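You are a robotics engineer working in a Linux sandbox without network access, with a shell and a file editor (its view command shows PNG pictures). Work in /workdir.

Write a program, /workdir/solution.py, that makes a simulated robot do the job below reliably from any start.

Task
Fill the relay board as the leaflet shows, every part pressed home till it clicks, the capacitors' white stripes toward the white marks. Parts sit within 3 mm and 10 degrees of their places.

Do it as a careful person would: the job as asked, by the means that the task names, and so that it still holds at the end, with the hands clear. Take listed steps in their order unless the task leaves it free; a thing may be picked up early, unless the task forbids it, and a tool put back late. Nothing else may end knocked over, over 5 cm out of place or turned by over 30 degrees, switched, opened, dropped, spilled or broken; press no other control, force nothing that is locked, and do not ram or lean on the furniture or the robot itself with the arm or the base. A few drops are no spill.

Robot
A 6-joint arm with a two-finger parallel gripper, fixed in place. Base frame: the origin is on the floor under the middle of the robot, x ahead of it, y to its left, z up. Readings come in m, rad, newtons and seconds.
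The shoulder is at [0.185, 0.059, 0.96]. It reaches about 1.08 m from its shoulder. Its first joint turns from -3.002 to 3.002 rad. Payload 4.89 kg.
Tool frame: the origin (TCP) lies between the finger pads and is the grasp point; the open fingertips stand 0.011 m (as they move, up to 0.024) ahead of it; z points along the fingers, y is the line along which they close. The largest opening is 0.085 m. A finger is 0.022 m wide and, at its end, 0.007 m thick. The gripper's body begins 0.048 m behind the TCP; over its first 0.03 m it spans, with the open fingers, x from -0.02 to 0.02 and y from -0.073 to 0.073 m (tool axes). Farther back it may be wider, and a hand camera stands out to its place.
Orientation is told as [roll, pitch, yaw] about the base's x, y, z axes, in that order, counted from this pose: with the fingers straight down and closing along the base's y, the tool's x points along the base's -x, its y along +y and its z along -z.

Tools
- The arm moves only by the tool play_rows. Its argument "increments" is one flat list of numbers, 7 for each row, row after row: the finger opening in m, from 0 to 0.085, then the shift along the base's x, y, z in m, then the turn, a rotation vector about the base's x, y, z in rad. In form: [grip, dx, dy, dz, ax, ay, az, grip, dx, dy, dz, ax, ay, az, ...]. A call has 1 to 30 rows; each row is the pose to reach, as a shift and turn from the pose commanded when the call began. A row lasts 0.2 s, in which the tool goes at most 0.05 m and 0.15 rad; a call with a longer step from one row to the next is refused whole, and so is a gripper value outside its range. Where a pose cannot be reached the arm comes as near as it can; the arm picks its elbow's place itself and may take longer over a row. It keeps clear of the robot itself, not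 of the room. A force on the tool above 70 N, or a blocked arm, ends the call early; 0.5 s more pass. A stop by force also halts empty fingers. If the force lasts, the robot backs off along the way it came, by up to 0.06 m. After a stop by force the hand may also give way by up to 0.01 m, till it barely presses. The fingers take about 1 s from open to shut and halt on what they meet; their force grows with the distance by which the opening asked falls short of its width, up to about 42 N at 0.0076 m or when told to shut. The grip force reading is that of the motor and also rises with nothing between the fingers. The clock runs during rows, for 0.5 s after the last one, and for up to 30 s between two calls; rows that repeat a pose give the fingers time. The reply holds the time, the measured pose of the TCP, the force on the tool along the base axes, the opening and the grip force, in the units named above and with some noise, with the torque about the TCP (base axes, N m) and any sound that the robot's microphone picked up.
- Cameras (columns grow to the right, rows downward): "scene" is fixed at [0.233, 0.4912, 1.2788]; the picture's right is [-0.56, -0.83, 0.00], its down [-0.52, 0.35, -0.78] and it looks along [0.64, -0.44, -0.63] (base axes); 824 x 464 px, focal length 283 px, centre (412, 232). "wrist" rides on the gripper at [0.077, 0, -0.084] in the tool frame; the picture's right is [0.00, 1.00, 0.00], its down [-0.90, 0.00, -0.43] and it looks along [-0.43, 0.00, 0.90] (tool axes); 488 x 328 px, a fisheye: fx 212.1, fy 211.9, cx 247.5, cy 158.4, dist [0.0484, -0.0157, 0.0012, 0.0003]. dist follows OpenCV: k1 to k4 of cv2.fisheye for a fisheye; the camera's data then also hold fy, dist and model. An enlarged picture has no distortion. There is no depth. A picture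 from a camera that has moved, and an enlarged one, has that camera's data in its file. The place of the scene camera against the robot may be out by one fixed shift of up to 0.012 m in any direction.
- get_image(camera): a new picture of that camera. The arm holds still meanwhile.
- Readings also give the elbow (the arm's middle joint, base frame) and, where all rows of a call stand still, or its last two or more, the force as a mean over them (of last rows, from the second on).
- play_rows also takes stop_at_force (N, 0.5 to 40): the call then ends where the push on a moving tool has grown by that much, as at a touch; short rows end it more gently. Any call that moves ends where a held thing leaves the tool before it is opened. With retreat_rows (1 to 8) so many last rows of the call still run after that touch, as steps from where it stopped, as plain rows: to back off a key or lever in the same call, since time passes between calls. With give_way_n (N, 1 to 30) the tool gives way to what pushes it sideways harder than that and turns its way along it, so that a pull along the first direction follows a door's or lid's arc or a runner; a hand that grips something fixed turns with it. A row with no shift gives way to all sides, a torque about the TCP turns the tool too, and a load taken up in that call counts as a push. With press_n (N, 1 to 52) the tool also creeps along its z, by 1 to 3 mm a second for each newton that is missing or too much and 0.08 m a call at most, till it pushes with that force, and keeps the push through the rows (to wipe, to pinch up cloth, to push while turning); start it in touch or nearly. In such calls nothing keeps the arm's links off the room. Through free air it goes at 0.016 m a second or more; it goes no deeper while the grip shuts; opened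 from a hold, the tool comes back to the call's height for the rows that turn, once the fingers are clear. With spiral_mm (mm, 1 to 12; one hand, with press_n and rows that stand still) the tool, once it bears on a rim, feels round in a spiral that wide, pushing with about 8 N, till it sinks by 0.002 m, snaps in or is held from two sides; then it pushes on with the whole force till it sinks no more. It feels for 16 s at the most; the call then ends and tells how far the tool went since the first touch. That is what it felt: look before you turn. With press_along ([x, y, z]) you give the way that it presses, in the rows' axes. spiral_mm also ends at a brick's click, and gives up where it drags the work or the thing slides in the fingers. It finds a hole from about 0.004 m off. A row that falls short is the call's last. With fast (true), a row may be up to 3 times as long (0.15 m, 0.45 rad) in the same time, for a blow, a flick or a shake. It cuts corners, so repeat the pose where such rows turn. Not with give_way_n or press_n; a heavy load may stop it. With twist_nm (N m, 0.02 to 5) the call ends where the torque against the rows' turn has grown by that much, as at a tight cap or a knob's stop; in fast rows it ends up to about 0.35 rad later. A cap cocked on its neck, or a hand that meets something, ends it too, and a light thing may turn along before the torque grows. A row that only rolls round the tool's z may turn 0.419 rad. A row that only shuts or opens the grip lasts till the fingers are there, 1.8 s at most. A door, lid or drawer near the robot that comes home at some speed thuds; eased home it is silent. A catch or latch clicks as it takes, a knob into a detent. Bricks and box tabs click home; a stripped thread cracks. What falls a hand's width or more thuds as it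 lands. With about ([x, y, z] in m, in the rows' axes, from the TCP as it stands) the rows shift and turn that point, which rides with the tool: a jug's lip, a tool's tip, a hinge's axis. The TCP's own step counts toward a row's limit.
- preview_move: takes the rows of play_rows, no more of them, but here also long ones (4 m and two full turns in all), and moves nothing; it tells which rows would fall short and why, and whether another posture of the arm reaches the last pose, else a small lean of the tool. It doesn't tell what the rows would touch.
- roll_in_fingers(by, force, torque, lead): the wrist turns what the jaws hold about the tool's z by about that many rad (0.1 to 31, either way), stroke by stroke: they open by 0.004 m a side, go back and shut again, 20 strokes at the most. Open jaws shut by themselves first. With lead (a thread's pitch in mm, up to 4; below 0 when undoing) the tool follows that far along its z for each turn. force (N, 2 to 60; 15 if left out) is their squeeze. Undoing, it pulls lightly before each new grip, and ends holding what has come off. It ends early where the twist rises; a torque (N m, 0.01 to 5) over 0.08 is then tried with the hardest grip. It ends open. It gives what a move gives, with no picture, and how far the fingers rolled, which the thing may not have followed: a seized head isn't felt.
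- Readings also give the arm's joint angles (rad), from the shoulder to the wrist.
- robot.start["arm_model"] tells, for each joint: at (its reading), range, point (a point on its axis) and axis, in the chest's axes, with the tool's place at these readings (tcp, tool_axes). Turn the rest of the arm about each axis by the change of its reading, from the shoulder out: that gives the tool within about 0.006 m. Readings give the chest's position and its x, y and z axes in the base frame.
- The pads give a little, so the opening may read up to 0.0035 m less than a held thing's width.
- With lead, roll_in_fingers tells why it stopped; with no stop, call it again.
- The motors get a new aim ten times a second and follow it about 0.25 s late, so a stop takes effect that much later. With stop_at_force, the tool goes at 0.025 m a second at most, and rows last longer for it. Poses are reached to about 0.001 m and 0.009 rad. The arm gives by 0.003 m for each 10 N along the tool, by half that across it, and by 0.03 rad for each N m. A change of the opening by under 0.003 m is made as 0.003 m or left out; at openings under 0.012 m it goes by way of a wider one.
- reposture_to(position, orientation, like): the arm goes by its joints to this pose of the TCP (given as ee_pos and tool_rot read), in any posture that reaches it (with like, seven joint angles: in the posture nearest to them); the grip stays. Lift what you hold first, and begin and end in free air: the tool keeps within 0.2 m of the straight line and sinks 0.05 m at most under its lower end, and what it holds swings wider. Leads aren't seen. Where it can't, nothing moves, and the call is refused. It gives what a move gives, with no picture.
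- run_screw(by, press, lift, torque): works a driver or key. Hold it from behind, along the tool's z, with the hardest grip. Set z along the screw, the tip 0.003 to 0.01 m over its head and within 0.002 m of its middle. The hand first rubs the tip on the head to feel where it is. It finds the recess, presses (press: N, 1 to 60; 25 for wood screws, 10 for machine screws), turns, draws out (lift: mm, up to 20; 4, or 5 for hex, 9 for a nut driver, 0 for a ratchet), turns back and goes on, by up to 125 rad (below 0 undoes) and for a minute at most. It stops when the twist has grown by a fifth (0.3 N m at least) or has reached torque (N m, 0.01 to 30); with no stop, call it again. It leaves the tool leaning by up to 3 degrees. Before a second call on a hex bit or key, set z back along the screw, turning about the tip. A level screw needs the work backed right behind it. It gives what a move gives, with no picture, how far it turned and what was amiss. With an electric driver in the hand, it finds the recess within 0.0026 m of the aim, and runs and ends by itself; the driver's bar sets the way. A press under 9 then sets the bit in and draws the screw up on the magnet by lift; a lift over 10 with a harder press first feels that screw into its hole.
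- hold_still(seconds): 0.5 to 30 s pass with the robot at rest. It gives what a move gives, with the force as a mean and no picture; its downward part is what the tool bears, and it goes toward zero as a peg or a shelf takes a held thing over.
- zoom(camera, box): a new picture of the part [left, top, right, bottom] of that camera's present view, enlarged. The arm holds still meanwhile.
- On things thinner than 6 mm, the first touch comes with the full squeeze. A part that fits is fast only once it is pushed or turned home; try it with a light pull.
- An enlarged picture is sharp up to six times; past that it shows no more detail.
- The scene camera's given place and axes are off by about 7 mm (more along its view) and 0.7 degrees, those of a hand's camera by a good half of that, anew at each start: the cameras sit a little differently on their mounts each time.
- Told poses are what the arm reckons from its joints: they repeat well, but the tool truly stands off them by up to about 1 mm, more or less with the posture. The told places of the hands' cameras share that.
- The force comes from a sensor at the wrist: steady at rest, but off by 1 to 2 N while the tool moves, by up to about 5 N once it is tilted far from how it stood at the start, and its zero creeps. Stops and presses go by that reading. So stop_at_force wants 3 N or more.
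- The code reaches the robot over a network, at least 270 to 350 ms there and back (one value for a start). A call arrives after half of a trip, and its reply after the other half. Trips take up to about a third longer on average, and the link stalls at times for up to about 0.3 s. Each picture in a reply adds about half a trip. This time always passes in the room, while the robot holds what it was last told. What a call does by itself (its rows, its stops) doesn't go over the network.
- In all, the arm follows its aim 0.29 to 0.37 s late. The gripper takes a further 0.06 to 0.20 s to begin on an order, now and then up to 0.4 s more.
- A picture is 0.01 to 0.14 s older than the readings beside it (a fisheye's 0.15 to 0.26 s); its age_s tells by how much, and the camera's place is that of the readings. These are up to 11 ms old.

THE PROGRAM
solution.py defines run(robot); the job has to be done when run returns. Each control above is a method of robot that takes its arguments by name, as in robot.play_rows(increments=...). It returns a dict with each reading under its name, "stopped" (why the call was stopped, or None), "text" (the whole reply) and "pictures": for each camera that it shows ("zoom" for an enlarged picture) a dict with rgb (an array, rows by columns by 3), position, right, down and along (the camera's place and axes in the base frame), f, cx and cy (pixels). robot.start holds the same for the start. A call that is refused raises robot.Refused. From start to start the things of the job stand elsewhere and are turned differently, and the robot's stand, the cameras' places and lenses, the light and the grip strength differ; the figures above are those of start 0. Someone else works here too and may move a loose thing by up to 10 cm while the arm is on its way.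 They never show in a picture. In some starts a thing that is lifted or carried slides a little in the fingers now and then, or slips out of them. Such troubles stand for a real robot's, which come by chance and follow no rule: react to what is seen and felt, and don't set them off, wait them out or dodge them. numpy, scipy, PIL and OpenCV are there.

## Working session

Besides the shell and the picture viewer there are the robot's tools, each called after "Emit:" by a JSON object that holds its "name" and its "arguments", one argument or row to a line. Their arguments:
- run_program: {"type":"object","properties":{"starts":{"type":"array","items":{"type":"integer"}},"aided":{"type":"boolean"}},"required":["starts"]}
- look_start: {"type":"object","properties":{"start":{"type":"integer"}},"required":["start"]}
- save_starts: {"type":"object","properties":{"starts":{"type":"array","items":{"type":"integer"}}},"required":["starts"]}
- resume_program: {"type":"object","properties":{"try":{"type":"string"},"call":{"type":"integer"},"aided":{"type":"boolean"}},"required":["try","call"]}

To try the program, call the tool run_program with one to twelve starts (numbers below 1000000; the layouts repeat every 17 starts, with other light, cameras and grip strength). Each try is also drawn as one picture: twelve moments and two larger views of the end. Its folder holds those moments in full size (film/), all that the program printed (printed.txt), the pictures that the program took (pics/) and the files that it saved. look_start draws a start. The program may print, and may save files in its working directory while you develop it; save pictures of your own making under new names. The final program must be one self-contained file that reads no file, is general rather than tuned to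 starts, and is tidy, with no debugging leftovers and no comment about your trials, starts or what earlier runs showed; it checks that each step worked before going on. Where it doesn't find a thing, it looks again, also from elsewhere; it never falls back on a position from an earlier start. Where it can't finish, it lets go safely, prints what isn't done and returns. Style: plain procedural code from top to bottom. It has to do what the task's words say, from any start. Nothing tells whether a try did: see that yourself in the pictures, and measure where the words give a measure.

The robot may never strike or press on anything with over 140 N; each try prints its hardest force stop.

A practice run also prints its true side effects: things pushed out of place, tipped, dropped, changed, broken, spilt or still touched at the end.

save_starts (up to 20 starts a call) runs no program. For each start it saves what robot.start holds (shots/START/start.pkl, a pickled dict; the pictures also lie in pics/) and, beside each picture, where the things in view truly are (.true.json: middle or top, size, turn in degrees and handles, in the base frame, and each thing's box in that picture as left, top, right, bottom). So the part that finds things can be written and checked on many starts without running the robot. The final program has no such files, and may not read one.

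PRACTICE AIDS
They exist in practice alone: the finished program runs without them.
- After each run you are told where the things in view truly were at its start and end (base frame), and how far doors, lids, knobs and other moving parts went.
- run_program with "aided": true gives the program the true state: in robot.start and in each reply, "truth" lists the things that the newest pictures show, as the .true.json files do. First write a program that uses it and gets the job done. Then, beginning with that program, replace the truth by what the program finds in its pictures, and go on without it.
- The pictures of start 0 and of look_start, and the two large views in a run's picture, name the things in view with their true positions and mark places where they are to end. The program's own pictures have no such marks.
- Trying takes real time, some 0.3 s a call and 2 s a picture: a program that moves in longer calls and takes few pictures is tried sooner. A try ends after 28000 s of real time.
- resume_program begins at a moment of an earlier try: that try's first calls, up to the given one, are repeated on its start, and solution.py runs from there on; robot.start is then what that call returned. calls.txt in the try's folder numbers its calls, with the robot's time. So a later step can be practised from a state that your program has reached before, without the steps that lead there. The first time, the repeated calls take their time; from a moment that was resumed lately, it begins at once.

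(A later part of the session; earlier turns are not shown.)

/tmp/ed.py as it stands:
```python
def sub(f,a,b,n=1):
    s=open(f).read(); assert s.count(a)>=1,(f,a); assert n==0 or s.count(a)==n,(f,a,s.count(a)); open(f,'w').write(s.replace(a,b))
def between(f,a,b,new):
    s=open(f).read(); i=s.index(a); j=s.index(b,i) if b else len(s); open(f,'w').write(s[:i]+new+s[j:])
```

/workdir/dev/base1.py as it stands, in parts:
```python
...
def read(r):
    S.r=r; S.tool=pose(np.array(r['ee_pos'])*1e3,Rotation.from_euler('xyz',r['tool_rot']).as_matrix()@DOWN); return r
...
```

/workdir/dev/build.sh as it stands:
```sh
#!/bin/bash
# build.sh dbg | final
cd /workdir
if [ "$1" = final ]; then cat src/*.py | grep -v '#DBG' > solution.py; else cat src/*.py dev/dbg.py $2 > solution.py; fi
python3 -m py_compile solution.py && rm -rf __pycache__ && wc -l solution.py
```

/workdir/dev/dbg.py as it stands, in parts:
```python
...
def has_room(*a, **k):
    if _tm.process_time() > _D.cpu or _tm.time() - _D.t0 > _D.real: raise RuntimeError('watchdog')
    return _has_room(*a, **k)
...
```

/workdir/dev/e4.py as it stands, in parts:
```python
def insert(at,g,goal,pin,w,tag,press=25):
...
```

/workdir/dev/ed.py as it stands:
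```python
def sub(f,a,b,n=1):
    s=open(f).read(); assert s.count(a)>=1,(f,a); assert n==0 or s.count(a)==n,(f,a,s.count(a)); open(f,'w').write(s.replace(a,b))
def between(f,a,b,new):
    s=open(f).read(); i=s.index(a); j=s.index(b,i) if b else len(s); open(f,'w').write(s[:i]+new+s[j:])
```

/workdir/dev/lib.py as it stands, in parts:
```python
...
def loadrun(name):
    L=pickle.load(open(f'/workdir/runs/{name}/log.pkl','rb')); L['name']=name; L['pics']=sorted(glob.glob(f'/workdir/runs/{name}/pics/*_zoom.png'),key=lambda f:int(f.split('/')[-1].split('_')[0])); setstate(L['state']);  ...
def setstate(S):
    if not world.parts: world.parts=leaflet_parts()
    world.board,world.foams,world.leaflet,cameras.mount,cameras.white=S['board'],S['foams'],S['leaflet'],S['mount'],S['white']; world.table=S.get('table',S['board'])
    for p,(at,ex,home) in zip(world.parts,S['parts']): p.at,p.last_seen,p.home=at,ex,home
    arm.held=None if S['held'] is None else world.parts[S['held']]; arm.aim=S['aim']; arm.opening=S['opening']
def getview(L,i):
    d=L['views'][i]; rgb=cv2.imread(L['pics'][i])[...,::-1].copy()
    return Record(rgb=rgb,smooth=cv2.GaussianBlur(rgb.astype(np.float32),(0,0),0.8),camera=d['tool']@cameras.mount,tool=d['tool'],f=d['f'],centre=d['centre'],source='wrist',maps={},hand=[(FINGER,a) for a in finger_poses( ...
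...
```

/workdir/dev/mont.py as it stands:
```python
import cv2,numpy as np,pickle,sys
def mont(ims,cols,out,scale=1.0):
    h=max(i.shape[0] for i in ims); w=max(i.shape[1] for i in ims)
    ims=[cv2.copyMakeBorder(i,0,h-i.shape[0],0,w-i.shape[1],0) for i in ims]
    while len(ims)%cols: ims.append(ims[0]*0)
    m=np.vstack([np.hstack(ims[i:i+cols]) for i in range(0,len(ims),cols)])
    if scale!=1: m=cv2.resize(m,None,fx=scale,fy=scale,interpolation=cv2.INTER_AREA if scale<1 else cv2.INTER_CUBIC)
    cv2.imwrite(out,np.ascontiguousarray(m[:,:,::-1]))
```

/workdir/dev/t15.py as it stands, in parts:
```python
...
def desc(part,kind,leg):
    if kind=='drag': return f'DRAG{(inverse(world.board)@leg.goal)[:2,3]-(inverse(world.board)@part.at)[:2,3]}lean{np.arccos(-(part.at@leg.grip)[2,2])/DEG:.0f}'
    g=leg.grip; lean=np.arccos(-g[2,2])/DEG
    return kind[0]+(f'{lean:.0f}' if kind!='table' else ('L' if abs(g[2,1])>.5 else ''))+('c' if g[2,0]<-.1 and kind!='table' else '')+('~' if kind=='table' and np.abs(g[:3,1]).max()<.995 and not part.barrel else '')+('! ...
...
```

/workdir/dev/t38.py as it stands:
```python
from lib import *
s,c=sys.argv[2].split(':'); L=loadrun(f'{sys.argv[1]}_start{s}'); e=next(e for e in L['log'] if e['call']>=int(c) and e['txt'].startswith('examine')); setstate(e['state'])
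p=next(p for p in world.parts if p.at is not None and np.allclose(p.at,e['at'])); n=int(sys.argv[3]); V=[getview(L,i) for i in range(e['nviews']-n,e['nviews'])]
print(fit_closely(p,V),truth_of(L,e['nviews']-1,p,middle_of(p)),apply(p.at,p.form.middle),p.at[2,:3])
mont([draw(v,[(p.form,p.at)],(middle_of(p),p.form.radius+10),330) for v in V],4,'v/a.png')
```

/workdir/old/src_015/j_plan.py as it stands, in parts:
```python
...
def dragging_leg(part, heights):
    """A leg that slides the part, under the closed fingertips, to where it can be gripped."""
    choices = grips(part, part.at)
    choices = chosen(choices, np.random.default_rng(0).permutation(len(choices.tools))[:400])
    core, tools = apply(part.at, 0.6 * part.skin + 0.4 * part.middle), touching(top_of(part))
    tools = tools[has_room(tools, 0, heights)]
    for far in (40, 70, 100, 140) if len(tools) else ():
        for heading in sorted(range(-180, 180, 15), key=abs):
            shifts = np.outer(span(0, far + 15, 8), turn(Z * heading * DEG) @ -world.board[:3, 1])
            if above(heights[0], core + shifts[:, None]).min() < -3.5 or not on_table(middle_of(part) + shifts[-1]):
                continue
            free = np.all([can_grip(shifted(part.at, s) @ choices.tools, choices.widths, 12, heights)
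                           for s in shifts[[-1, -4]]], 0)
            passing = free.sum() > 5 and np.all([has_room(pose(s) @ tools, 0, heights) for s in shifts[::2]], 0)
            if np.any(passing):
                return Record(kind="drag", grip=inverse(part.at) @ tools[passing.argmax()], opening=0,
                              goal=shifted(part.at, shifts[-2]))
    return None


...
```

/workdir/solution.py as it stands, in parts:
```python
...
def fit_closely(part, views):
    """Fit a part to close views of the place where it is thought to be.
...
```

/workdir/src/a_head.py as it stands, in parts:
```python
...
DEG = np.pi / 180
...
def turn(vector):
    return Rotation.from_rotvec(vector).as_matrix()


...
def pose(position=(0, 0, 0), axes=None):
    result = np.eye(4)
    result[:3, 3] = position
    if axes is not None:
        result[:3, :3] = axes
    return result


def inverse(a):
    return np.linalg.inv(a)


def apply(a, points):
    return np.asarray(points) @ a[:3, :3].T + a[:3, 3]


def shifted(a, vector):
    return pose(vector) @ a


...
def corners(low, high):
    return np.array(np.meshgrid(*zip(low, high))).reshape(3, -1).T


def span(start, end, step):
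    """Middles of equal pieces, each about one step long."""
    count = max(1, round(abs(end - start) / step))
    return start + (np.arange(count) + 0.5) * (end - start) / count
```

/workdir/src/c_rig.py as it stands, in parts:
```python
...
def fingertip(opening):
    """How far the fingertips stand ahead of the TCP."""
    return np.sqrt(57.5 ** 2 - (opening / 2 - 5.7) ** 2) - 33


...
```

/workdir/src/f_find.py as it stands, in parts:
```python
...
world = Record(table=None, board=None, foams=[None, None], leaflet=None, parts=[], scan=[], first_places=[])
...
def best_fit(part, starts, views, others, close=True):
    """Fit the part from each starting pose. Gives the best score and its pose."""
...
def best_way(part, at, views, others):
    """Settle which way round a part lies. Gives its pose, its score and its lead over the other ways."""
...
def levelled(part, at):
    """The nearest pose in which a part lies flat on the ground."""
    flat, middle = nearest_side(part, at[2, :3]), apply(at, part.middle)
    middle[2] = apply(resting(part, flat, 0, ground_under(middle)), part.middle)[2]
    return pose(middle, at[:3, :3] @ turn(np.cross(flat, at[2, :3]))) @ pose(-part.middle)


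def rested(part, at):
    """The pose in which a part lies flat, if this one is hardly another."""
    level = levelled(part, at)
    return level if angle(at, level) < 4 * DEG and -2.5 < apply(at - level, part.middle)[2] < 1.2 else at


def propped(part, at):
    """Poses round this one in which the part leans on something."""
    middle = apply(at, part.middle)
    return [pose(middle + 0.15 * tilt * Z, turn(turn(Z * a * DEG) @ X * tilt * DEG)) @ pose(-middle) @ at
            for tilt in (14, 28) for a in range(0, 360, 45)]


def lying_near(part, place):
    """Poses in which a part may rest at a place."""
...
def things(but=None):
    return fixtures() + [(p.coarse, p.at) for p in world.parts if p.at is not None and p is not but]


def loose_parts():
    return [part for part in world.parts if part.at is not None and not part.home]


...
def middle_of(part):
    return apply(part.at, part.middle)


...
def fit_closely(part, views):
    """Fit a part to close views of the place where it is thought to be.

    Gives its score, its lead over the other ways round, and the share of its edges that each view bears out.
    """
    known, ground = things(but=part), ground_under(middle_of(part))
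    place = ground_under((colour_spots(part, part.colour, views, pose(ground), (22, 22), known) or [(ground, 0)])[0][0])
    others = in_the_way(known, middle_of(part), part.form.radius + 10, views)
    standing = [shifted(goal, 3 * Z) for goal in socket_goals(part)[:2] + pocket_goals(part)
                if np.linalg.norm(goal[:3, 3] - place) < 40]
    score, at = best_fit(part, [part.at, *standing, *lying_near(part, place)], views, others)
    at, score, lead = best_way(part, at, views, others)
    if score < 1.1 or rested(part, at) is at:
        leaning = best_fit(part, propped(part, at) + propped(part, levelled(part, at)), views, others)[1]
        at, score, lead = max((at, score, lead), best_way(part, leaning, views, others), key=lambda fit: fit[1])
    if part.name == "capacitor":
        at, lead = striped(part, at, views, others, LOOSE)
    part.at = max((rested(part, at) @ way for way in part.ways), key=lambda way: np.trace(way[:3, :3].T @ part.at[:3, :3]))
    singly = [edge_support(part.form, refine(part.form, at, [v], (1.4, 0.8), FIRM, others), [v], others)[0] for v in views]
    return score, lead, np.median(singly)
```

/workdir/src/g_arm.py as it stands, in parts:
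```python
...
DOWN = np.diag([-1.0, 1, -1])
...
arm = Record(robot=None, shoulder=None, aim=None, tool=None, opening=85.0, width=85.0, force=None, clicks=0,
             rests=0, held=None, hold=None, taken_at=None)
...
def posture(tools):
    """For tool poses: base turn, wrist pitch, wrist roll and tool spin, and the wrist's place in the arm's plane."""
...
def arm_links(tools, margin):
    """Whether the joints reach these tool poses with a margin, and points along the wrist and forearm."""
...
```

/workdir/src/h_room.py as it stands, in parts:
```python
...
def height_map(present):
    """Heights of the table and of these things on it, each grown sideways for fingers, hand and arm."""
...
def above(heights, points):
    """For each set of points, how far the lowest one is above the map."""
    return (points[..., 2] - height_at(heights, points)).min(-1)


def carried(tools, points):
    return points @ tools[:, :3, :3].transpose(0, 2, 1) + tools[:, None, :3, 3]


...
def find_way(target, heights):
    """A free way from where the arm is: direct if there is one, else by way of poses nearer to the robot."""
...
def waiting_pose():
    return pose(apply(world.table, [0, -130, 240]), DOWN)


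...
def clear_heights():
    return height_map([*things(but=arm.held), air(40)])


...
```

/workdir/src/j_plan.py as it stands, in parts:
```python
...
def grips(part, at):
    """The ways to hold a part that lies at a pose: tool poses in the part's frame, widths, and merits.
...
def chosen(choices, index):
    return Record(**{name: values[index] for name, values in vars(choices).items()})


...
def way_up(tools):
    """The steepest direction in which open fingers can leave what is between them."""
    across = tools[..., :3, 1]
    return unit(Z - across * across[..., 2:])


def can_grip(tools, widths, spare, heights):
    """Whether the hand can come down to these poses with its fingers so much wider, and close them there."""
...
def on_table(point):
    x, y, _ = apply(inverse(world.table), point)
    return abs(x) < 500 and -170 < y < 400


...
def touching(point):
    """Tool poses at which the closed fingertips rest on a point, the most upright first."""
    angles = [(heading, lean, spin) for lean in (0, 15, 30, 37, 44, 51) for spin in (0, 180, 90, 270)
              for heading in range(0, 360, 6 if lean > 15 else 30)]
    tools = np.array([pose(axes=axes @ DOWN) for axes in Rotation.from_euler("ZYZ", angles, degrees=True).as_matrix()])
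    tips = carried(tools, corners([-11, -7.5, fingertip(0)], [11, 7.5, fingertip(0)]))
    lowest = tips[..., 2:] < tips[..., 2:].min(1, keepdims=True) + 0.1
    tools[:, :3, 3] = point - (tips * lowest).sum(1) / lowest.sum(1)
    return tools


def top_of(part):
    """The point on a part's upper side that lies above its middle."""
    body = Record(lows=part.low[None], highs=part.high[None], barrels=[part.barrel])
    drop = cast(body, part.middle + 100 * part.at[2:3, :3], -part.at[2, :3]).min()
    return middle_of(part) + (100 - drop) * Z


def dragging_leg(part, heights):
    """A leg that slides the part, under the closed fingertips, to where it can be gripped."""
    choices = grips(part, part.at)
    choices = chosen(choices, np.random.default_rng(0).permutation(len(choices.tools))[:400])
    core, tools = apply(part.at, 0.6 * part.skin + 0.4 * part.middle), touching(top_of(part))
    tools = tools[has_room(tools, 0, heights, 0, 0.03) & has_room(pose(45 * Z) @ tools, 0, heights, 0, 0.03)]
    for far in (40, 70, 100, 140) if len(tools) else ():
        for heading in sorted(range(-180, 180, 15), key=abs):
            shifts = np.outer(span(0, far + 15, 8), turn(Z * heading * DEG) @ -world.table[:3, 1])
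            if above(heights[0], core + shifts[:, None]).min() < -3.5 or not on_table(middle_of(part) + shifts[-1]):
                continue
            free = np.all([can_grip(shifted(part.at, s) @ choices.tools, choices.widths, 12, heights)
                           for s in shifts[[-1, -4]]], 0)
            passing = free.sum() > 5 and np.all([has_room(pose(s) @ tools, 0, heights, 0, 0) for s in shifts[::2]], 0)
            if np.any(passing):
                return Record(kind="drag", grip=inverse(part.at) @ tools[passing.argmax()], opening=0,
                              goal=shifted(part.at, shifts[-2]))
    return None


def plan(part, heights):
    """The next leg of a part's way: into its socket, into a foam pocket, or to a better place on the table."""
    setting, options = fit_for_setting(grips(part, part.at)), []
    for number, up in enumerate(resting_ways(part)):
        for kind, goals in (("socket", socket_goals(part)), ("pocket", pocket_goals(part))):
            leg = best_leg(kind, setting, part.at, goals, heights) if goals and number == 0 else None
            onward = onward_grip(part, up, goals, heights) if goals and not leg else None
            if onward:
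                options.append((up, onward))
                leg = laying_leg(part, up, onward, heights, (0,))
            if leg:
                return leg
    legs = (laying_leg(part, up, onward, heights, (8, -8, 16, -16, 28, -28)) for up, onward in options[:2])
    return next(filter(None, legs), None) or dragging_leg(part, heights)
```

```bash
cd /workdir; export OMP_NUM_THREADS=1 OPENBLAS_NUM_THREADS=1; python3 - <<'E'
import sys; sys.path.insert(0,'dev')
from lib import *
L=loadrun('014_start5'); e=next(e for e in L['log'] if e['txt'].startswith('examine yellow')); setstate(e['state']); p=world.parts[4]
H=height_map(things(but=p)); point=top_of(p)
angles=np.array([(h,l,s) for l in range(20,72,3) for s in range(0,360,15) for h in range(90,270,3)])
tools=np.tile(np.eye(4),(len(angles),1,1)); tools[:,:3,:3]=Rotation.from_euler("ZYZ",angles,degrees=True).as_matrix()@DOWN
tips = carried(tools, corners([-11, -7.5, fingertip(0)], [11, 7.5, fingertip(0)]))
lowest = tips[..., 2:] < tips[..., 2:].min(1, keepdims=True) + 0.1
tools[:, :3, 3] = point - (tips * lowest).sum(1) / lowest.sum(1)
r,links=arm_links(tools,0.03); print(r.sum()); l=above(H[2],links)>55; print((r&l).sum())
ok=has_room(tools,0,H,0,0.03); print(ok.sum()); ok2=ok&has_room(pose(45*Z)@tools,0,H,0,0.03); print(ok2.sum())
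a,out,up=posture(tools); el=np.arccos(np.clip((out**2+up**2-425**2-392**2)/(2*425*392),-1,1))
for le in np.unique(angles[ok,1]):
    m=ok&(angles[:,1]==le); print(le,m.sum(),(m&ok2).sum(),np.unique(angles[m,0]),np.unique(angles[m,2]),el[m].max().round(2))
E
```

```text
8293
3700
81
81
35 2 2 [177] [ 75 255] 0.23
38 10 10 [165 168 171 174 177 180] [ 75  90 120 255 270] 0.39
41 14 14 [165 168 171 174 177 180] [ 75  90 255 270] 0.46
44 19 19 [162 165 168 171 174 177 180] [ 60  75  90 240 255 270] 0.52
47 22 22 [159 162 165 168 171 174 177] [ 60  75  90 240 255 270] 0.52
50 14 14 [162 165 168 171 174] [ 60  75  90 240 255 270] 0.51
```

```bash
cd /workdir; export OMP_NUM_THREADS=1 OPENBLAS_NUM_THREADS=1; python3 - <<'E'
exec(open('/workdir/dev/ed.py').read())
j='src/j_plan.py'
between(j,"    angles = [(heading, lean, spin)","    tips = carried(tools, corners([-11",'''    angles = [(heading, lean, spin - heading * (lean == 0)) for lean in (0, 15, 30, 38, 44, 50)
              for spin in range(0, 360, 15) for heading in range(0, 360, 4 if lean > 15 else 30 if lean else 360)]
    tools = pose(axes=DOWN) + np.zeros((len(angles), 1, 1))
    tools[:, :3, :3] = Rotation.from_euler("ZYZ", angles, degrees=True).as_matrix() @ DOWN
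''')
sub(j,"(heading, lean, spin - heading * (lean == 0))","(heading, lean, spin)")
sub(j,"tools = tools[has_room(tools, 0, heights, 0, 0.03) & has_room(pose(45 * Z) @ tools, 0, heights, 0, 0.03)]","tools = tools[has_room(tools, 0, heights)]\n    tools = tools[has_room(pose(45 * Z) @ tools, 0, heights, 9)]\n    tools = tools[::1 + len(tools) // 200]")
sub(j,"has_room(pose(s) @ tools, 0, heights, 0, 0)","has_room(pose(s) @ tools, 0, heights, margin=0)")
sub('dev/t15.py',"np.arccos(-(part.at@leg.grip)[2,2])","np.arccos(-(part.at@leg.grip)[2,2]*.9999)")
E
python3 dev/t15.py 5 9 6 2>&1 | grep -v Warn; python3 - <<'E'
import sys; sys.path.insert(0,'dev')
from lib import *
L=loadrun('014_start5'); e=next(e for e in L['log'] if e['txt'].startswith('examine yellow')); setstate(e['state']); p=world.parts[4]
H=height_map(things(but=p)); t0=time.time(); leg=plan(p,H); print(leg and leg.kind, leg and (leg.goal-p.at)[:3,3],time.time()-t0)
arm.aim=waiting_pose(); arm.opening=0; print(len(find_way(shifted(p.at@leg.grip,45*way_up(p.at@leg.grip)),clear_heights())))
E
```

```text
5 tL>s50 tL>s50 s55 s55 DRAG[ -71.38 -123.64]lean38>s50c s55! s45c s50 s0 t>s50 s55 s55 p55>s0 s0 s0 s45 s45 s50 9s
9 s55 t>s50 tL>s50 tL!>s50 s55 tL>s50 s55 s55 s30 t>s50 s50 tL>s55c t>p50>s0 s0 s0 DRAG[   0.   -142.76]lean1>s55c(7s) s45 s45 19s
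6 s50 s55 t>s50 t>s50 tL>s50 tL>s50 s45c t>s50 DRAG[-19.   -70.91]lean30>s15c s55 s50 s50 p55>s0 s0 s0 tL!>s45c s45 t>p55>s0 14s
None None 4.744422912597656Traceback (most recent call last):
  File "<stdin>", line 5, in <module>
AttributeError: 'NoneType' object has no attribute 'grip'
```

View /workdir/v/a.png

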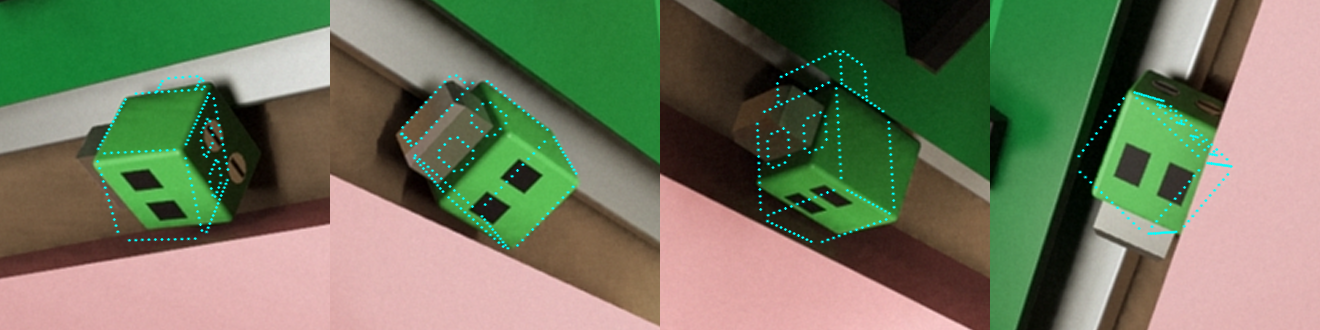

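```bash
cd /workdir; export OMP_NUM_THREADS=1 OPENBLAS_NUM_THREADS=1; python3 - <<'E'
import sys; sys.path.insert(0,'dev')
from lib import *
L=loadrun('014_start5'); e=next(e for e in L['log'] if e['txt'].startswith('examine yellow')); setstate(e['state']); part=world.parts[4]
heights=height_map(things(but=part))
choices = grips(part, part.at)
choices = chosen(choices, np.random.default_rng(0).permutation(len(choices.tools))[:400])
core, tools = apply(part.at, 0.6 * part.skin + 0.4 * part.middle), touching(top_of(part))
tools = tools[has_room(tools, 0, heights)]; print(len(tools))
tools = tools[has_room(pose(45 * Z) @ tools, 0, heights, 9)]; print(len(tools))
for far in (70, 100, 140,190):
    o=[]
    for heading in range(-90, 60, 15):
        shifts = np.outer(span(0, far + 15, 8), turn(Z * heading * DEG) @ -world.table[:3, 1])
        a=above(heights[0], core + shifts[:, None]).min()
        free = np.all([can_grip(shifted(part.at, s) @ choices.tools, choices.widths, 12, heights) for s in shifts[[-1, -4]]], 0)
        passing=np.all([has_room(pose(s) @ tools, 0, heights, margin=0) for s in shifts[::2]], 0)
        o.append(f'{heading}:{a:.0f}/{free.sum()}/{passing.sum()}')
    print(far,*o)
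b=inverse(world.board)
for q in loose_parts(): print(q.name,apply(b,middle_of(q)).round(),end='; ')
E
```

```text
22
22
70 -90:2/0/0 -75:2/0/0 -60:2/0/0 -45:2/0/0 -30:2/0/3 -15:2/0/2 0:2/0/0 15:2/0/0 30:2/0/0 45:-104/0/0
100 -90:2/0/0 -75:2/2/0 -60:2/1/0 -45:2/0/0 -30:2/0/0 -15:2/0/2 0:-39/0/0 15:-35/0/0 30:-49/0/0 45:-107/0/0
140 -90:2/0/0 -75:2/1/0 -60:2/2/0 -45:-20/0/0 -30:-20/0/0 -15:2/0/2 0:-39/0/0 15:-39/0/0 30:-49/0/0 45:-104/0/0
190 -90:2/0/0 -75:2/0/0 -60:2/3/0 -45:-20/0/0 -30:-20/0/0 -15:2/0/0 0:-39/0/0 15:-39/0/0 30:-52/0/0 45:-104/0/0
orange relay [-351.  167.   12.]; yellow fuse [-264.  282.    5.]; green fuse [-26. 118.   7.]; red fuse [-261. -101.    6.]; blue fuse [-337. -164.    6.]; fuse cover [-224.  131.   20.]; heat sink [253. 159.  10.]; capacitor [102. 147.   8.]; capacitor [357. 137.  11.]; timer [437. 208.   8.]; red knob [202. -76.   9.]; white knob [316. -90.   9.]; 2-way plug [ 382. -121.    7.]; 3-way plug [419. -55.   7.]; 4-way plug [163.  86.   9.]; 
```

```bash
cd /workdir; export OMP_NUM_THREADS=1 OPENBLAS_NUM_THREADS=1; python3 - <<'E'
exec(open('/workdir/dev/ed.py').read())
j='src/j_plan.py'
between(j,"    for far in (40, 70, 100, 140)","def plan(",'''    legs = [None]
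    for far in (40, 70, 100, 140) if len(tools) else ():
        for heading in sorted(range(-180, 180, 15), key=abs):
            shifts = np.outer(span(0, far + 15, 8), turn(Z * heading * DEG) @ -world.table[:3, 1])
            if above(heights[0], core + shifts[:, None]).min() < -3.5 or not on_table(middle_of(part) + shifts[-1]):
                continue
            passing = np.all([has_room(pose(s) @ tools, 0, heights, margin=0) for s in shifts[::2]], 0)
            if passing.any():
                leg = Record(kind="drag", grip=inverse(part.at) @ tools[passing.argmax()], opening=0,
                             goal=shifted(part.at, shifts[-2]))
                if np.all([can_grip(shifted(part.at, s) @ choices.tools, choices.widths, 12, heights)
                           for s in shifts[[-1, -4]]], 0).sum() > 5:
                    return leg
                legs += [leg] * (abs(heading) < 50)
    return legs[-1]


''')
sub(j,'"""A leg that slides the part, under the closed fingertips, to where it can be gripped."""','"""A leg that slides the part, under the closed fingertips, to where it can be gripped, or at least nearer."""')
f='src/f_find.py'
sub(f,'''def propped(part, at):
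    """Poses round this one in which the part leans on something."""''','''def propped(part, at, tilts=(14, 28)):
    """Poses round this one in which the part leans on something, by these angles in degrees."""''')
sub(f,"for tilt in (14, 28) for a in","for tilt in tilts for a in")
between(f,"    if score < 1.1 or rested","    if part.name ==",'''    if score < 1.1 or rested(part, at) is at:
        leaning = best_fit(part, propped(part, at) + propped(part, levelled(part, at)), views, others)[1]
        at, score, lead = max((at, score, lead), best_way(part, leaning, views, others), key=lambda fit: fit[1])
    if 0.25 < score < 0.7 and len(views) > 2:
        flat = lying_near(part, np.r_[apply(at, part.middle)[:2], place[2]])
        leaning = best_fit(part, [steep for start in flat for steep in propped(part, start, (38,))], views, others)[1]
        at, score, lead = max((at, score, lead), best_way(part, leaning, views, others), key=lambda fit: fit[1])
''')
E
time python3 dev/t38.py 014 9:635 4;  python3 dev/t38.py 014 9:635 3; python3 - <<'E'
import sys; sys.path.insert(0,'dev')
from lib import *
L=loadrun('014_start5'); e=next(e for e in L['log'] if e['txt'].startswith('examine yellow')); setstate(e['state']); p=world.parts[4]
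H=height_map(things(but=p)); t0=time.time(); leg=plan(p,H); print(leg and leg.kind, leg and (leg.goal-p.at)[:3,3],time.time()-t0)
arm.aim=waiting_pose(); arm.opening=0; print(len(find_way(shifted(p.at@leg.grip,45*way_up(p.at@leg.grip)),clear_heights())))
E
```

```text
(np.float64(1.1215071365753655), np.float64(0.5085133971960181), np.float64(0.7790445758240931)) {'name': 'two-way terminal plug', 'centre': [0.713, -0.08, 0.751], 'size': [0.017, 0.015, 0.027], 'yaw': 88.0, 'tilt': 90, 'foot_top_z': [0.74, 0.762]} [713.09 -78.38 750.92] [-0.54 -0.84  0.  ]
(np.float64(1.201832199714351), np.float64(0.5517556437197283), np.float64(0.7599249697950121)) {'name': 'two-way terminal plug', 'centre': [0.713, -0.08, 0.751], 'size': [0.017, 0.015, 0.027], 'yaw': 88.0, 'tilt': 90, 'foot_top_z': [0.74, 0.762]} [713.15 -78.43 750.8 ] [-0.53 -0.85 -0.  ]
drag [-137.92   36.87   -0.09] 4.082979440689087
22
real	0m6.506s
user	0m6.406s
sys	0m0.089s
```

```bash
cd /workdir; export OMP_NUM_THREADS=1 OPENBLAS_NUM_THREADS=1; cat > dev/names.py <<'E'
import symtable,builtins,ast,sys
src=open('/workdir/solution.py').read(); t=symtable.symtable(src,'s','exec'); top={s.get_name() for s in t.get_symbols() if s.is_assigned() or s.is_imported() or s.is_namespace()}; used=set()
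def walk(t):
    for s in t.get_symbols():
        if s.is_referenced() and (s.is_global() or t.get_type()=='module'):
            used.add(s.get_name())
            if s.get_name() not in top and not hasattr(builtins,s.get_name()): print('undefined',s.get_name(),t.get_name())
    for c in t.get_children(): walk(c)
walk(t); print('unused',sorted(top-used-{'run'})); print('long lines',[i+1 for i,l in enumerate(src.split('\n')) if len(l)>120])
E
dev/build.sh final; python3 dev/names.py; python3 - <<'E'
import sys; sys.path.insert(0,'dev')
from lib import *
L=loadrun('014_start9'); e=next(e for e in L['log'] if e['call']>=635 and e['txt'].startswith('examine')); setstate(e['state']); p=world.parts[15]
V=[getview(L,i) for i in range(e['nviews']-4,e['nviews'])]; fit_closely(p,V); t0=time.time()
leg=plan(p,height_map(things(but=p))); print(leg and (leg.kind,leg.grip,leg.opening),time.time()-t0)
E
dev/build.sh dbg
```

```text
1851 solution.py
unused []
long lines [327, 841, 842, 1218, 1246, 1452, 1828]
('drag', array([[  0.02,  -0.84,   0.54, -17.85],
       [ -0.01,   0.54,   0.84, -28.03],
       [ -1.  ,  -0.03,  -0.  ,   9.45],
       [  0.  ,   0.  ,   0.  ,   1.  ]]), 0) 9.086247205734253
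1916 solution.py
```

Emit:
{"name": "run_program", "arguments": {
  "starts": [0,4,5,6,9,10,12,16],
  "aided": true
}}

```text
start 0: the program ran to its end; ended at 1620 s after 555 calls; force stops 0; side effects: none; picture: runs/016_start0/film.png
truly, at the start (base frame, m): orange relay middle [0.572, 0.374, 0.751], turned 124.0 degrees; blue relay middle [0.76, 0.286, 0.751], turned 132.0 degrees; blue relay middle [0.714, 0.492, 0.751], turned -43.0 degrees; orange relay middle [0.777, 0.162, 0.754], turned 0.0 degrees; cream timer module middle [0.762, -0.366, 0.748], turned -153.0 degrees; yellow fuse middle [0.621, 0.442, 0.744], turned 110.0 degrees; green fuse middle [0.896, 0.286, 0.744], turned 54.0 degrees; red fuse middle [0.502, 0.46, 0.744], turned 15.0 degrees; blue fuse middle [0.798, 0.236, 0.744], turned 46.0 degrees; clear fuse cover middle [0.531, 0.268, 0.758], turned -98.0 degrees; purple capacitor middle [0.659, -0.402, 0.752], turned -127.0 degrees; purple capacitor middle [0.788, -0.061, 0.752], turned -105.0 degrees; two-way terminal plug middle [0.876, -0.22, 0.747], turned 64.0 degrees; three-way terminal plug middle [0.531, -0.156, 0.747], turned -3.0 degrees; four-way terminal plug middle [0.829, -0.279, 0.747], turned -116.0 degrees; gold heat sink middle [0.797, -0.005, 0.751], turned -4.0 degrees
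truly, at the end (base frame, m): orange relay middle [0.718, 0.147, 0.78], turned -90.0 degrees; blue relay middle [0.718, 0.055, 0.779], turned -90.0 degrees; blue relay middle [0.718, 0.101, 0.78], turned -90.0 degrees; orange relay middle [0.718, 0.009, 0.779], turned -90.0 degrees; cream timer module middle [0.718, -0.068, 0.78], turned -90.0 degrees; yellow fuse middle [0.65, 0.141, 0.775], turned 90.0 degrees; green fuse middle [0.65, 0.119, 0.775], turned -90.0 degrees; red fuse middle [0.65, 0.097, 0.773], turned -90.0 degrees; blue fuse middle [0.65, 0.075, 0.773], turned -90.0 degrees; clear fuse cover middle [0.65, 0.108, 0.778], turned 90.0 degrees; purple capacitor middle [0.65, -0.032, 0.78], turned -90.0 degrees; purple capacitor middle [0.65, 0.018, 0.78], turned -90.0 degrees; two-way terminal plug middle [0.584, 0.148, 0.77], turned 90.0 degrees; three-way terminal plug middle [0.584, 0.098, 0.77], turned -90.0 degrees; four-way terminal plug middle [0.584, 0.038, 0.771], turned -90.0 degrees; gold heat sink middle [0.65, -0.087, 0.775], turned -90.0 degrees
sim 1620s real 2269s cpu 136s calls 555 mem 294

start 4: the program ran to its end; ended at 1292 s after 452 calls; force stops 0; side effects: none; picture: runs/016_start4/film.png
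truly, at the start (base frame, m): orange relay middle [0.852, 0.279, 0.751], turned -47.0 degrees; blue relay middle [0.872, 0.222, 0.754], turned 0.0 degrees; blue relay middle [0.682, 0.264, 0.751], turned -70.0 degrees; orange relay middle [0.747, 0.248, 0.754], turned 90.0 degrees; cream timer module middle [0.762, -0.365, 0.748], turned -144.0 degrees; yellow fuse middle [0.945, 0.402, 0.744], turned 43.0 degrees; green fuse middle [0.653, 0.383, 0.744], turned -73.0 degrees; red fuse middle [0.885, 0.478, 0.744], turned 11.0 degrees; blue fuse middle [0.648, 0.478, 0.744], turned -44.0 degrees; clear fuse cover middle [0.971, 0.334, 0.758], turned -176.0 degrees; purple capacitor middle [0.681, -0.264, 0.752], turned 177.0 degrees; purple capacitor middle [0.87, -0.14, 0.752], turned -30.0 degrees; two-way terminal plug middle [0.625, -0.113, 0.747], turned 77.0 degrees; three-way terminal plug middle [0.646, -0.182, 0.747], turned -117.0 degrees; four-way terminal plug middle [0.677, -0.331, 0.747], turned 152.0 degrees; gold heat sink middle [1.003, -0.196, 0.751], turned -45.0 degrees
truly, at the end (base frame, m): orange relay middle [0.818, 0.197, 0.779], turned -90.0 degrees; blue relay middle [0.818, 0.151, 0.779], turned -90.0 degrees; blue relay middle [0.818, 0.104, 0.779], turned -90.0 degrees; orange relay middle [0.818, 0.059, 0.78], turned -90.0 degrees; cream timer module middle [0.818, -0.018, 0.78], turned -90.0 degrees; yellow fuse middle [0.75, 0.191, 0.773], turned 90.0 degrees; green fuse middle [0.75, 0.169, 0.775], turned -90.0 degrees; red fuse middle [0.75, 0.147, 0.773], turned -90.0 degrees; blue fuse middle [0.75, 0.125, 0.775], turned -90.0 degrees; clear fuse cover middle [0.75, 0.158, 0.778], turned -90.0 degrees; purple capacitor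 middle [0.75, 0.067, 0.78], turned -90.0 degrees; purple capacitor middle [0.75, 0.018, 0.78], turned -90.0 degrees; two-way terminal plug middle [0.684, 0.198, 0.77], turned 91.0 degrees; three-way terminal plug middle [0.684, 0.148, 0.771], turned -90.0 degrees; four-way terminal plug middle [0.684, 0.087, 0.771], turned 90.0 degrees; gold heat sink middle [0.75, -0.037, 0.775], turned -90.0 degrees
sim 1291s real 1855s cpu 116s calls 452 mem 297

start 5: the program ran to its end; ended at 1695 s after 511 calls; force stops 0; side effects: rb sink is still touched; picture: runs/016_start5/film.png
truly, at the start (base frame, m): orange relay middle [0.847, 0.445, 0.751], turned 167.0 degrees; blue relay middle [0.761, 0.486, 0.751], turned -169.0 degrees; blue relay middle [0.68, 0.282, 0.751], turned -92.0 degrees; orange relay middle [0.915, 0.434, 0.751], turned -65.0 degrees; cream timer module middle [0.962, -0.358, 0.748], turned -100.0 degrees; yellow fuse middle [1.035, 0.348, 0.744], turned 43.0 degrees; green fuse middle [0.874, 0.106, 0.746], turned -2.0 degrees; red fuse middle [0.644, 0.343, 0.744], turned 160.0 degrees; blue fuse middle [0.592, 0.417, 0.744], turned 4.0 degrees; clear fuse cover middle [0.88, 0.305, 0.758], turned -123.0 degrees; purple capacitor middle [0.897, -0.021, 0.752], turned 46.0 degrees; purple capacitor middle [0.887, -0.275, 0.752], turned 96.0 degrees; two-way terminal plug middle [0.629, -0.306, 0.747], turned -176.0 degrees; three-way terminal plug middle [0.699, -0.338, 0.747], turned -85.0 degrees; four-way terminal plug middle [0.836, -0.086, 0.749], turned 180.0 degrees; gold heat sink middle [0.909, -0.173, 0.751], turned 5.0 degrees
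truly, at the end (base frame, m): orange relay middle [0.818, 0.197, 0.78], turned -90.0 degrees; blue relay middle [0.818, 0.104, 0.779], turned -90.0 degrees; blue relay middle [0.818, 0.15, 0.779], turned -90.0 degrees; orange relay middle [0.818, 0.059, 0.78], turned -90.0 degrees; cream timer module middle [0.962, -0.358, 0.748], turned -100.0 degrees; yellow fuse middle [1.073, 0.389, 0.744], turned 46.0 degrees; green fuse middle [0.75, 0.169, 0.773], turned 90.0 degrees; red fuse middle [0.75, 0.147, 0.773], turned -90.0 degrees; blue fuse middle [0.75, 0.125, 0.775], turned -90.0 degrees; clear fuse cover middle [0.88, 0.305, 0.758], turned -123.0 degrees; purple capacitor middle [0.897, -0.021, 0.752], turned 46.0 degrees; purple capacitor middle [0.887, -0.275, 0.752], turned 96.0 degrees; two-way terminal plug middle [0.629, -0.306, 0.747], turned -176.0 degrees; three-way terminal plug middle [0.699, -0.338, 0.747], turned -85.0 degrees; four-way terminal plug middle [0.836, -0.086, 0.749], turned 180.0 degrees; gold heat sink middle [0.751, -0.038, 0.802], turned 90.0 degrees
fit_part
    set_in(part, leg)
    ~~~~~~^^^^^^^^^^^
  File "solution.py", line 1754, in set_in
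    goal = line_up(part, leg, 0.02 if attempt else 0.1)
  File "solution.py", line 1725, in line_up
    if not has_room((shifted(goal, 2 * Z) @ inverse(arm.hold))[None], arm.width, height_map(things(but=part)), 0, 0)[0]:
           ~~~~~~~~^^^^^^^^^^^^^^^^^^^^^^^^^^^^^^^^^^^^^^^^^^^^^^^^^^^^^^^^^^^^^^^^^^^^^^^^^^^^^^^^^^^^^^^^^^^^^^^^^
  File "solution.py", line 1905, in has_room
    if _tm.process_time() > _D.cpu or _tm.time() - _D.t0 > _D.real: raise RuntimeError('watchdog')
                                                                    ^^^^^^^^^^^^^^^^^^^^^^^^^^^^^^
RuntimeError: watchdog

sim 1694s real 2404s cpu 292s calls 511 mem 317

start 6: the program ran to its end; ended at 1702 s after 504 calls; force stops 0; side effects: rb sink is still touched; picture: runs/016_start6/film.png
truly, at the start (base frame, m): orange relay middle [0.574, 0.489, 0.751], turned -112.0 degrees; blue relay middle [0.753, 0.456, 0.751], turned 13.0 degrees; blue relay middle [0.802, 0.383, 0.751], turned 160.0 degrees; orange relay middle [0.849, 0.385, 0.751], turned -35.0 degrees; cream timer module middle [0.778, -0.141, 0.748], turned -172.0 degrees; yellow fuse middle [0.533, 0.19, 0.748], turned 180.0 degrees; green fuse middle [0.801, 0.123, 0.744], turned 85.0 degrees; red fuse middle [0.574, 0.561, 0.744], turned 160.0 degrees; blue fuse middle [0.798, 0.244, 0.744], turned -170.0 degrees; purple capacitor middle [0.495, 0.101, 0.753], turned 169.0 degrees; purple capacitor middle [0.849, -0.12, 0.752], turned -23.0 degrees; two-way terminal plug middle [0.691, -0.045, 0.747], turned 110.0 degrees; three-way terminal plug middle [0.761, -0.29, 0.747], turned 158.0 degrees; four-way terminal plug middle [0.859, -0.252, 0.747], turned 144.0 degrees; gold heat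 sink middle [0.799, 0.057, 0.751], turned 2.0 degrees; small red knob middle [0.497, -0.263, 0.749], turned 11.0 degrees
truly, at the end (base frame, m): orange relay middle [0.718, 0.246, 0.779], turned -90.0 degrees; blue relay middle [0.718, 0.155, 0.779], turned -90.0 degrees; blue relay middle [0.718, 0.201, 0.779], turned -90.0 degrees; orange relay middle [0.718, 0.109, 0.78], turned -90.0 degrees; cream timer module middle [0.778, -0.141, 0.748], turned -172.0 degrees; yellow fuse middle [0.65, 0.241, 0.773], turned 90.0 degrees; green fuse middle [0.65, 0.219, 0.776], turned -90.0 degrees; red fuse middle [0.65, 0.197, 0.775], turned -90.0 degrees; blue fuse middle [0.65, 0.175, 0.773], turned -90.0 degrees; clear fuse cover middle [0.65, 0.208, 0.778], turned -90.0 degrees; purple capacitor middle [0.495, 0.101, 0.753], turned 169.0 degrees; purple capacitor middle [0.849, -0.12, 0.752], turned -23.0 degrees; two-way terminal plug middle [0.691, -0.045, 0.747], turned 110.0 degrees; three-way terminal plug middle [0.761, -0.29, 0.747], turned 158.0 degrees; four-way terminal plug middle [0.859, -0.252, 0.747], turned 144.0 degrees; gold heat sink middle [0.65, 0.013, 0.801], turned -89.0 degrees
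fit_part
    set_in(part, leg)
    ~~~~~~^^^^^^^^^^^
  File "solution.py", line 1754, in set_in
    goal = line_up(part, leg, 0.02 if attempt else 0.1)
  File "solution.py", line 1725, in line_up
    if not has_room((shifted(goal, 2 * Z) @ inverse(arm.hold))[None], arm.width, height_map(things(but=part)), 0, 0)[0]:
           ~~~~~~~~^^^^^^^^^^^^^^^^^^^^^^^^^^^^^^^^^^^^^^^^^^^^^^^^^^^^^^^^^^^^^^^^^^^^^^^^^^^^^^^^^^^^^^^^^^^^^^^^^
  File "solution.py", line 1905, in has_room
    if _tm.process_time() > _D.cpu or _tm.time() - _D.t0 > _D.real: raise RuntimeError('watchdog')
                                                                    ^^^^^^^^^^^^^^^^^^^^^^^^^^^^^^
RuntimeError: watchdog

sim 1701s real 2405s cpu 216s calls 504 mem 295

start 9: the program ran to its end; ended at 1581 s after 509 calls; force stops 0; side effects: none; picture: runs/016_start9/film.png
truly, at the start (base frame, m): orange relay middle [0.715, 0.254, 0.751], turned 165.0 degrees; blue relay middle [0.629, 0.456, 0.751], turned 85.0 degrees; blue relay middle [0.823, 0.37, 0.751], turned -25.0 degrees; orange relay middle [0.847, 0.095, 0.751], turned -171.0 degrees; cream timer module middle [0.887, -0.343, 0.748], turned 30.0 degrees; yellow fuse middle [0.553, 0.414, 0.744], turned 104.0 degrees; green fuse middle [0.589, 0.236, 0.749], turned 180.0 degrees; red fuse middle [0.577, 0.49, 0.744], turned -111.0 degrees; blue fuse middle [0.835, 0.259, 0.744], turned -84.0 degrees; clear fuse cover middle [0.921, 0.452, 0.758], turned 156.0 degrees; purple capacitor middle [0.874, 0.024, 0.752], turned 168.0 degrees; purple capacitor middle [0.59, -0.154, 0.752], turned 3.0 degrees; two-way terminal plug middle [0.713, -0.08, 0.751], turned 88.0 degrees; three-way terminal plug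 middle [0.608, -0.282, 0.747], turned -10.0 degrees; four-way terminal plug middle [0.637, -0.367, 0.747], turned -46.0 degrees; gold heat sink middle [0.891, -0.202, 0.751], turned -159.0 degrees
truly, at the end (base frame, m): orange relay middle [0.768, 0.058, 0.779], turned -90.0 degrees; blue relay middle [0.768, 0.151, 0.779], turned -90.0 degrees; blue relay middle [0.768, 0.104, 0.779], turned -90.0 degrees; orange relay middle [0.768, 0.197, 0.779], turned -90.0 degrees; cream timer module middle [0.768, -0.018, 0.78], turned -90.0 degrees; yellow fuse middle [0.7, 0.191, 0.773], turned 90.0 degrees; green fuse middle [0.7, 0.169, 0.773], turned -90.0 degrees; red fuse middle [0.7, 0.147, 0.775], turned -90.0 degrees; blue fuse middle [0.7, 0.125, 0.775], turned -90.0 degrees; clear fuse cover middle [0.7, 0.158, 0.778], turned 90.0 degrees; purple capacitor middle [0.7, 0.018, 0.78], turned -90.0 degrees; purple capacitor middle [0.7, 0.068, 0.78], turned -90.0 degrees; two-way terminal plug middle [0.634, 0.198, 0.77], turned 89.0 degrees; three-way terminal plug middle [0.634, 0.148, 0.771], turned -91.0 degrees; four-way terminal plug middle [0.634, 0.088, 0.771], turned -91.0 degrees; gold heat sink middle [0.7, -0.037, 0.775], turned -90.0 degrees
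sim 1581s real 2227s cpu 196s calls 509 mem 546

start 10: the program ran to its end; ended at 1280 s after 422 calls; force stops 0; side effects: none; picture: runs/016_start10/film.png
truly, at the start (base frame, m): orange relay middle [0.524, 0.446, 0.751], turned 157.0 degrees; blue relay middle [0.479, 0.39, 0.751], turned 148.0 degrees; blue relay middle [0.713, 0.472, 0.751], turned 168.0 degrees; orange relay middle [0.563, 0.511, 0.751], turned -141.0 degrees; cream timer module middle [0.76, -0.365, 0.748], turned 116.0 degrees; yellow fuse middle [0.723, 0.244, 0.747], turned 0.0 degrees; green fuse middle [0.664, 0.242, 0.748], turned 90.0 degrees; red fuse middle [0.48, 0.312, 0.744], turned 50.0 degrees; blue fuse middle [0.878, 0.343, 0.744], turned 156.0 degrees; clear fuse cover middle [0.752, 0.371, 0.758], turned 177.0 degrees; purple capacitor middle [0.526, -0.165, 0.752], turned -177.0 degrees; purple capacitor middle [0.498, -0.138, 0.752], turned 77.0 degrees; two-way terminal plug middle [0.739, -0.047, 0.747], turned 172.0 degrees; three-way terminal plug middle [0.79, -0.208, 0.747], turned -22.0 degrees; four-way terminal plug middle [0.759, -0.274, 0.747], turned -73.0 degrees; gold heat sink middle [0.502, -0.312, 0.751], turned -37.0 degrees
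truly, at the end (base frame, m): orange relay middle [0.668, 0.059, 0.78], turned -90.0 degrees; blue relay middle [0.668, 0.105, 0.779], turned -90.0 degrees; blue relay middle [0.668, 0.151, 0.78], turned -90.0 degrees; orange relay middle [0.668, 0.197, 0.78], turned -90.0 degrees; cream timer module middle [0.668, -0.018, 0.78], turned -90.0 degrees; yellow fuse middle [0.6, 0.191, 0.773], turned 90.0 degrees; green fuse middle [0.6, 0.169, 0.775], turned -90.0 degrees; red fuse middle [0.6, 0.147, 0.775], turned -90.0 degrees; blue fuse middle [0.6, 0.125, 0.773], turned -90.0 degrees; clear fuse cover middle [0.6, 0.158, 0.778], turned 90.0 degrees; purple capacitor middle [0.6, 0.068, 0.78], turned -90.0 degrees; purple capacitor middle [0.6, 0.018, 0.78], turned -90.0 degrees; two-way terminal plug middle [0.534, 0.198, 0.77], turned 90.0 degrees; three-way terminal plug middle [0.534, 0.148, 0.77], turned -90.0 degrees; four-way terminal plug middle [0.534, 0.088, 0.77], turned 90.0 degrees; gold heat sink middle [0.6, -0.037, 0.775], turned -90.0 degrees
sim 1280s real 1830s cpu 99s calls 422 mem 298

start 12: the program ran to its end; ended at 1328 s after 456 calls; force stops 0; side effects: none; picture: runs/016_start12/film.png
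truly, at the start (base frame, m): orange relay middle [0.753, 0.472, 0.751], turned 145.0 degrees; blue relay middle [0.6, 0.301, 0.751], turned 60.0 degrees; blue relay middle [0.899, 0.096, 0.751], turned 66.0 degrees; orange relay middle [0.822, 0.456, 0.751], turned -106.0 degrees; cream timer module middle [0.792, -0.397, 0.748], turned 68.0 degrees; yellow fuse middle [0.651, 0.385, 0.744], turned -141.0 degrees; green fuse middle [0.857, 0.265, 0.744], turned 78.0 degrees; red fuse middle [0.593, 0.267, 0.744], turned 81.0 degrees; blue fuse middle [0.901, 0.156, 0.744], turned -80.0 degrees; clear fuse cover middle [0.929, 0.32, 0.758], turned -67.0 degrees; purple capacitor middle [0.621, 0.076, 0.753], turned -164.0 degrees; purple capacitor middle [0.957, -0.353, 0.752], turned 1.0 degrees; two-way terminal plug middle [0.877, -0.123, 0.747], turned -53.0 degrees; three-way terminal plug middle [0.878, -0.399, 0.747], turned 96.0 degrees; four-way terminal plug middle [0.666, -0.168, 0.747], turned 176.0 degrees; gold heat sink middle [0.894, -0.208, 0.751], turned -179.0 degrees
truly, at the end (base frame, m): orange relay middle [0.818, 0.147, 0.779], turned -90.0 degrees; blue relay middle [0.818, 0.101, 0.779], turned -90.0 degrees; blue relay middle [0.818, 0.055, 0.779], turned -90.0 degrees; orange relay middle [0.818, 0.009, 0.779], turned -90.0 degrees; cream timer module middle [0.818, -0.068, 0.78], turned -90.0 degrees; yellow fuse middle [0.75, 0.141, 0.775], turned 90.0 degrees; green fuse middle [0.75, 0.119, 0.775], turned -90.0 degrees; red fuse middle [0.75, 0.097, 0.775], turned -90.0 degrees; blue fuse middle [0.75, 0.075, 0.776], turned -90.0 degrees; clear fuse cover middle [0.75, 0.108, 0.778], turned -90.0 degrees; purple capacitor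 middle [0.75, 0.018, 0.78], turned -90.0 degrees; purple capacitor middle [0.75, -0.032, 0.78], turned -90.0 degrees; two-way terminal plug middle [0.684, 0.148, 0.771], turned 90.0 degrees; three-way terminal plug middle [0.684, 0.098, 0.77], turned -90.0 degrees; four-way terminal plug middle [0.684, 0.038, 0.771], turned 90.0 degrees; gold heat sink middle [0.75, -0.087, 0.775], turned -90.0 degrees
sim 1328s real 1875s cpu 102s calls 456 mem 294

start 16: the program ran to its end; ended at 1728 s after 571 calls; force stops 0; side effects: none; picture: runs/016_start16/film.png
truly, at the start (base frame, m): orange relay middle [0.852, 0.248, 0.751], turned -155.0 degrees; blue relay middle [0.798, 0.013, 0.751], turned -3.0 degrees; blue relay middle [0.795, 0.289, 0.751], turned 126.0 degrees; orange relay middle [0.787, 0.127, 0.751], turned -31.0 degrees; cream timer module middle [0.68, -0.505, 0.748], turned -156.0 degrees; yellow fuse middle [0.483, 0.344, 0.744], turned 69.0 degrees; green fuse middle [0.675, 0.103, 0.747], turned 90.0 degrees; red fuse middle [0.553, 0.175, 0.744], turned -54.0 degrees; blue fuse middle [0.534, -0.133, 0.748], turned -180.0 degrees; clear fuse cover middle [0.711, 0.388, 0.758], turned -4.0 degrees; purple capacitor middle [0.569, -0.516, 0.752], turned 151.0 degrees; purple capacitor middle [0.661, -0.454, 0.752], turned -22.0 degrees; two-way terminal plug middle [0.543, -0.445, 0.747], turned 119.0 degrees; three-way terminal plug middle [0.807, -0.098, 0.747], turned 160.0 degrees; four-way terminal plug middle [0.806, -0.231, 0.747], turned -61.0 degrees; gold heat sink middle [0.531, -0.368, 0.751], turned 13.0 degrees
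truly, at the end (base frame, m): orange relay middle [0.718, -0.091, 0.78], turned -90.0 degrees; blue relay middle [0.718, 0.001, 0.779], turned -90.0 degrees; blue relay middle [0.718, -0.045, 0.779], turned -90.0 degrees; orange relay middle [0.718, 0.047, 0.78], turned -90.0 degrees; cream timer module middle [0.718, -0.168, 0.78], turned -90.0 degrees; yellow fuse middle [0.65, 0.041, 0.773], turned -90.0 degrees; green fuse middle [0.65, 0.019, 0.774], turned -90.0 degrees; red fuse middle [0.65, -0.003, 0.773], turned -90.0 degrees; blue fuse middle [0.65, -0.025, 0.773], turned -90.0 degrees; clear fuse cover middle [0.65, 0.008, 0.778], turned -90.0 degrees; purple capacitor middle [0.65, -0.082, 0.78], turned -90.0 degrees; purple capacitor middle [0.691, -0.127, 0.768], turned -94.0 degrees; two-way terminal plug middle [0.583, 0.048, 0.771], turned 90.0 degrees; three-way terminal plug middle [0.769, 0.166, 0.747], turned 165.0 degrees; four-way terminal plug middle [0.806, -0.231, 0.747], turned -61.0 degrees; gold heat sink middle [0.65, -0.187, 0.775], turned -90.0 degrees
, line 1800, in fit_part
    if not in_pocket and (part.at is None or not examine(part)):
                                                 ~~~~~~~^^^^^^
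  File "solution.py", line 1279, in examine
    view = look(middle_of(part), 62, fresh_sights(part, choices, views), heights)
  File "solution.py", line 1143, in look
    cost[~has_room(tools, arm.opening, heights, 12)] = np.inf
          ~~~~~~~~^^^^^^^^^^^^^^^^^^^^^^^^^^^^^^^^^
  File "solution.py", line 1905, in has_room
    if _tm.process_time() > _D.cpu or _tm.time() - _D.t0 > _D.real: raise RuntimeError('watchdog')
                                                                    ^^^^^^^^^^^^^^^^^^^^^^^^^^^^^^
RuntimeError: watchdog

sim 1727s real 2406s cpu 191s calls 571 mem 315
```

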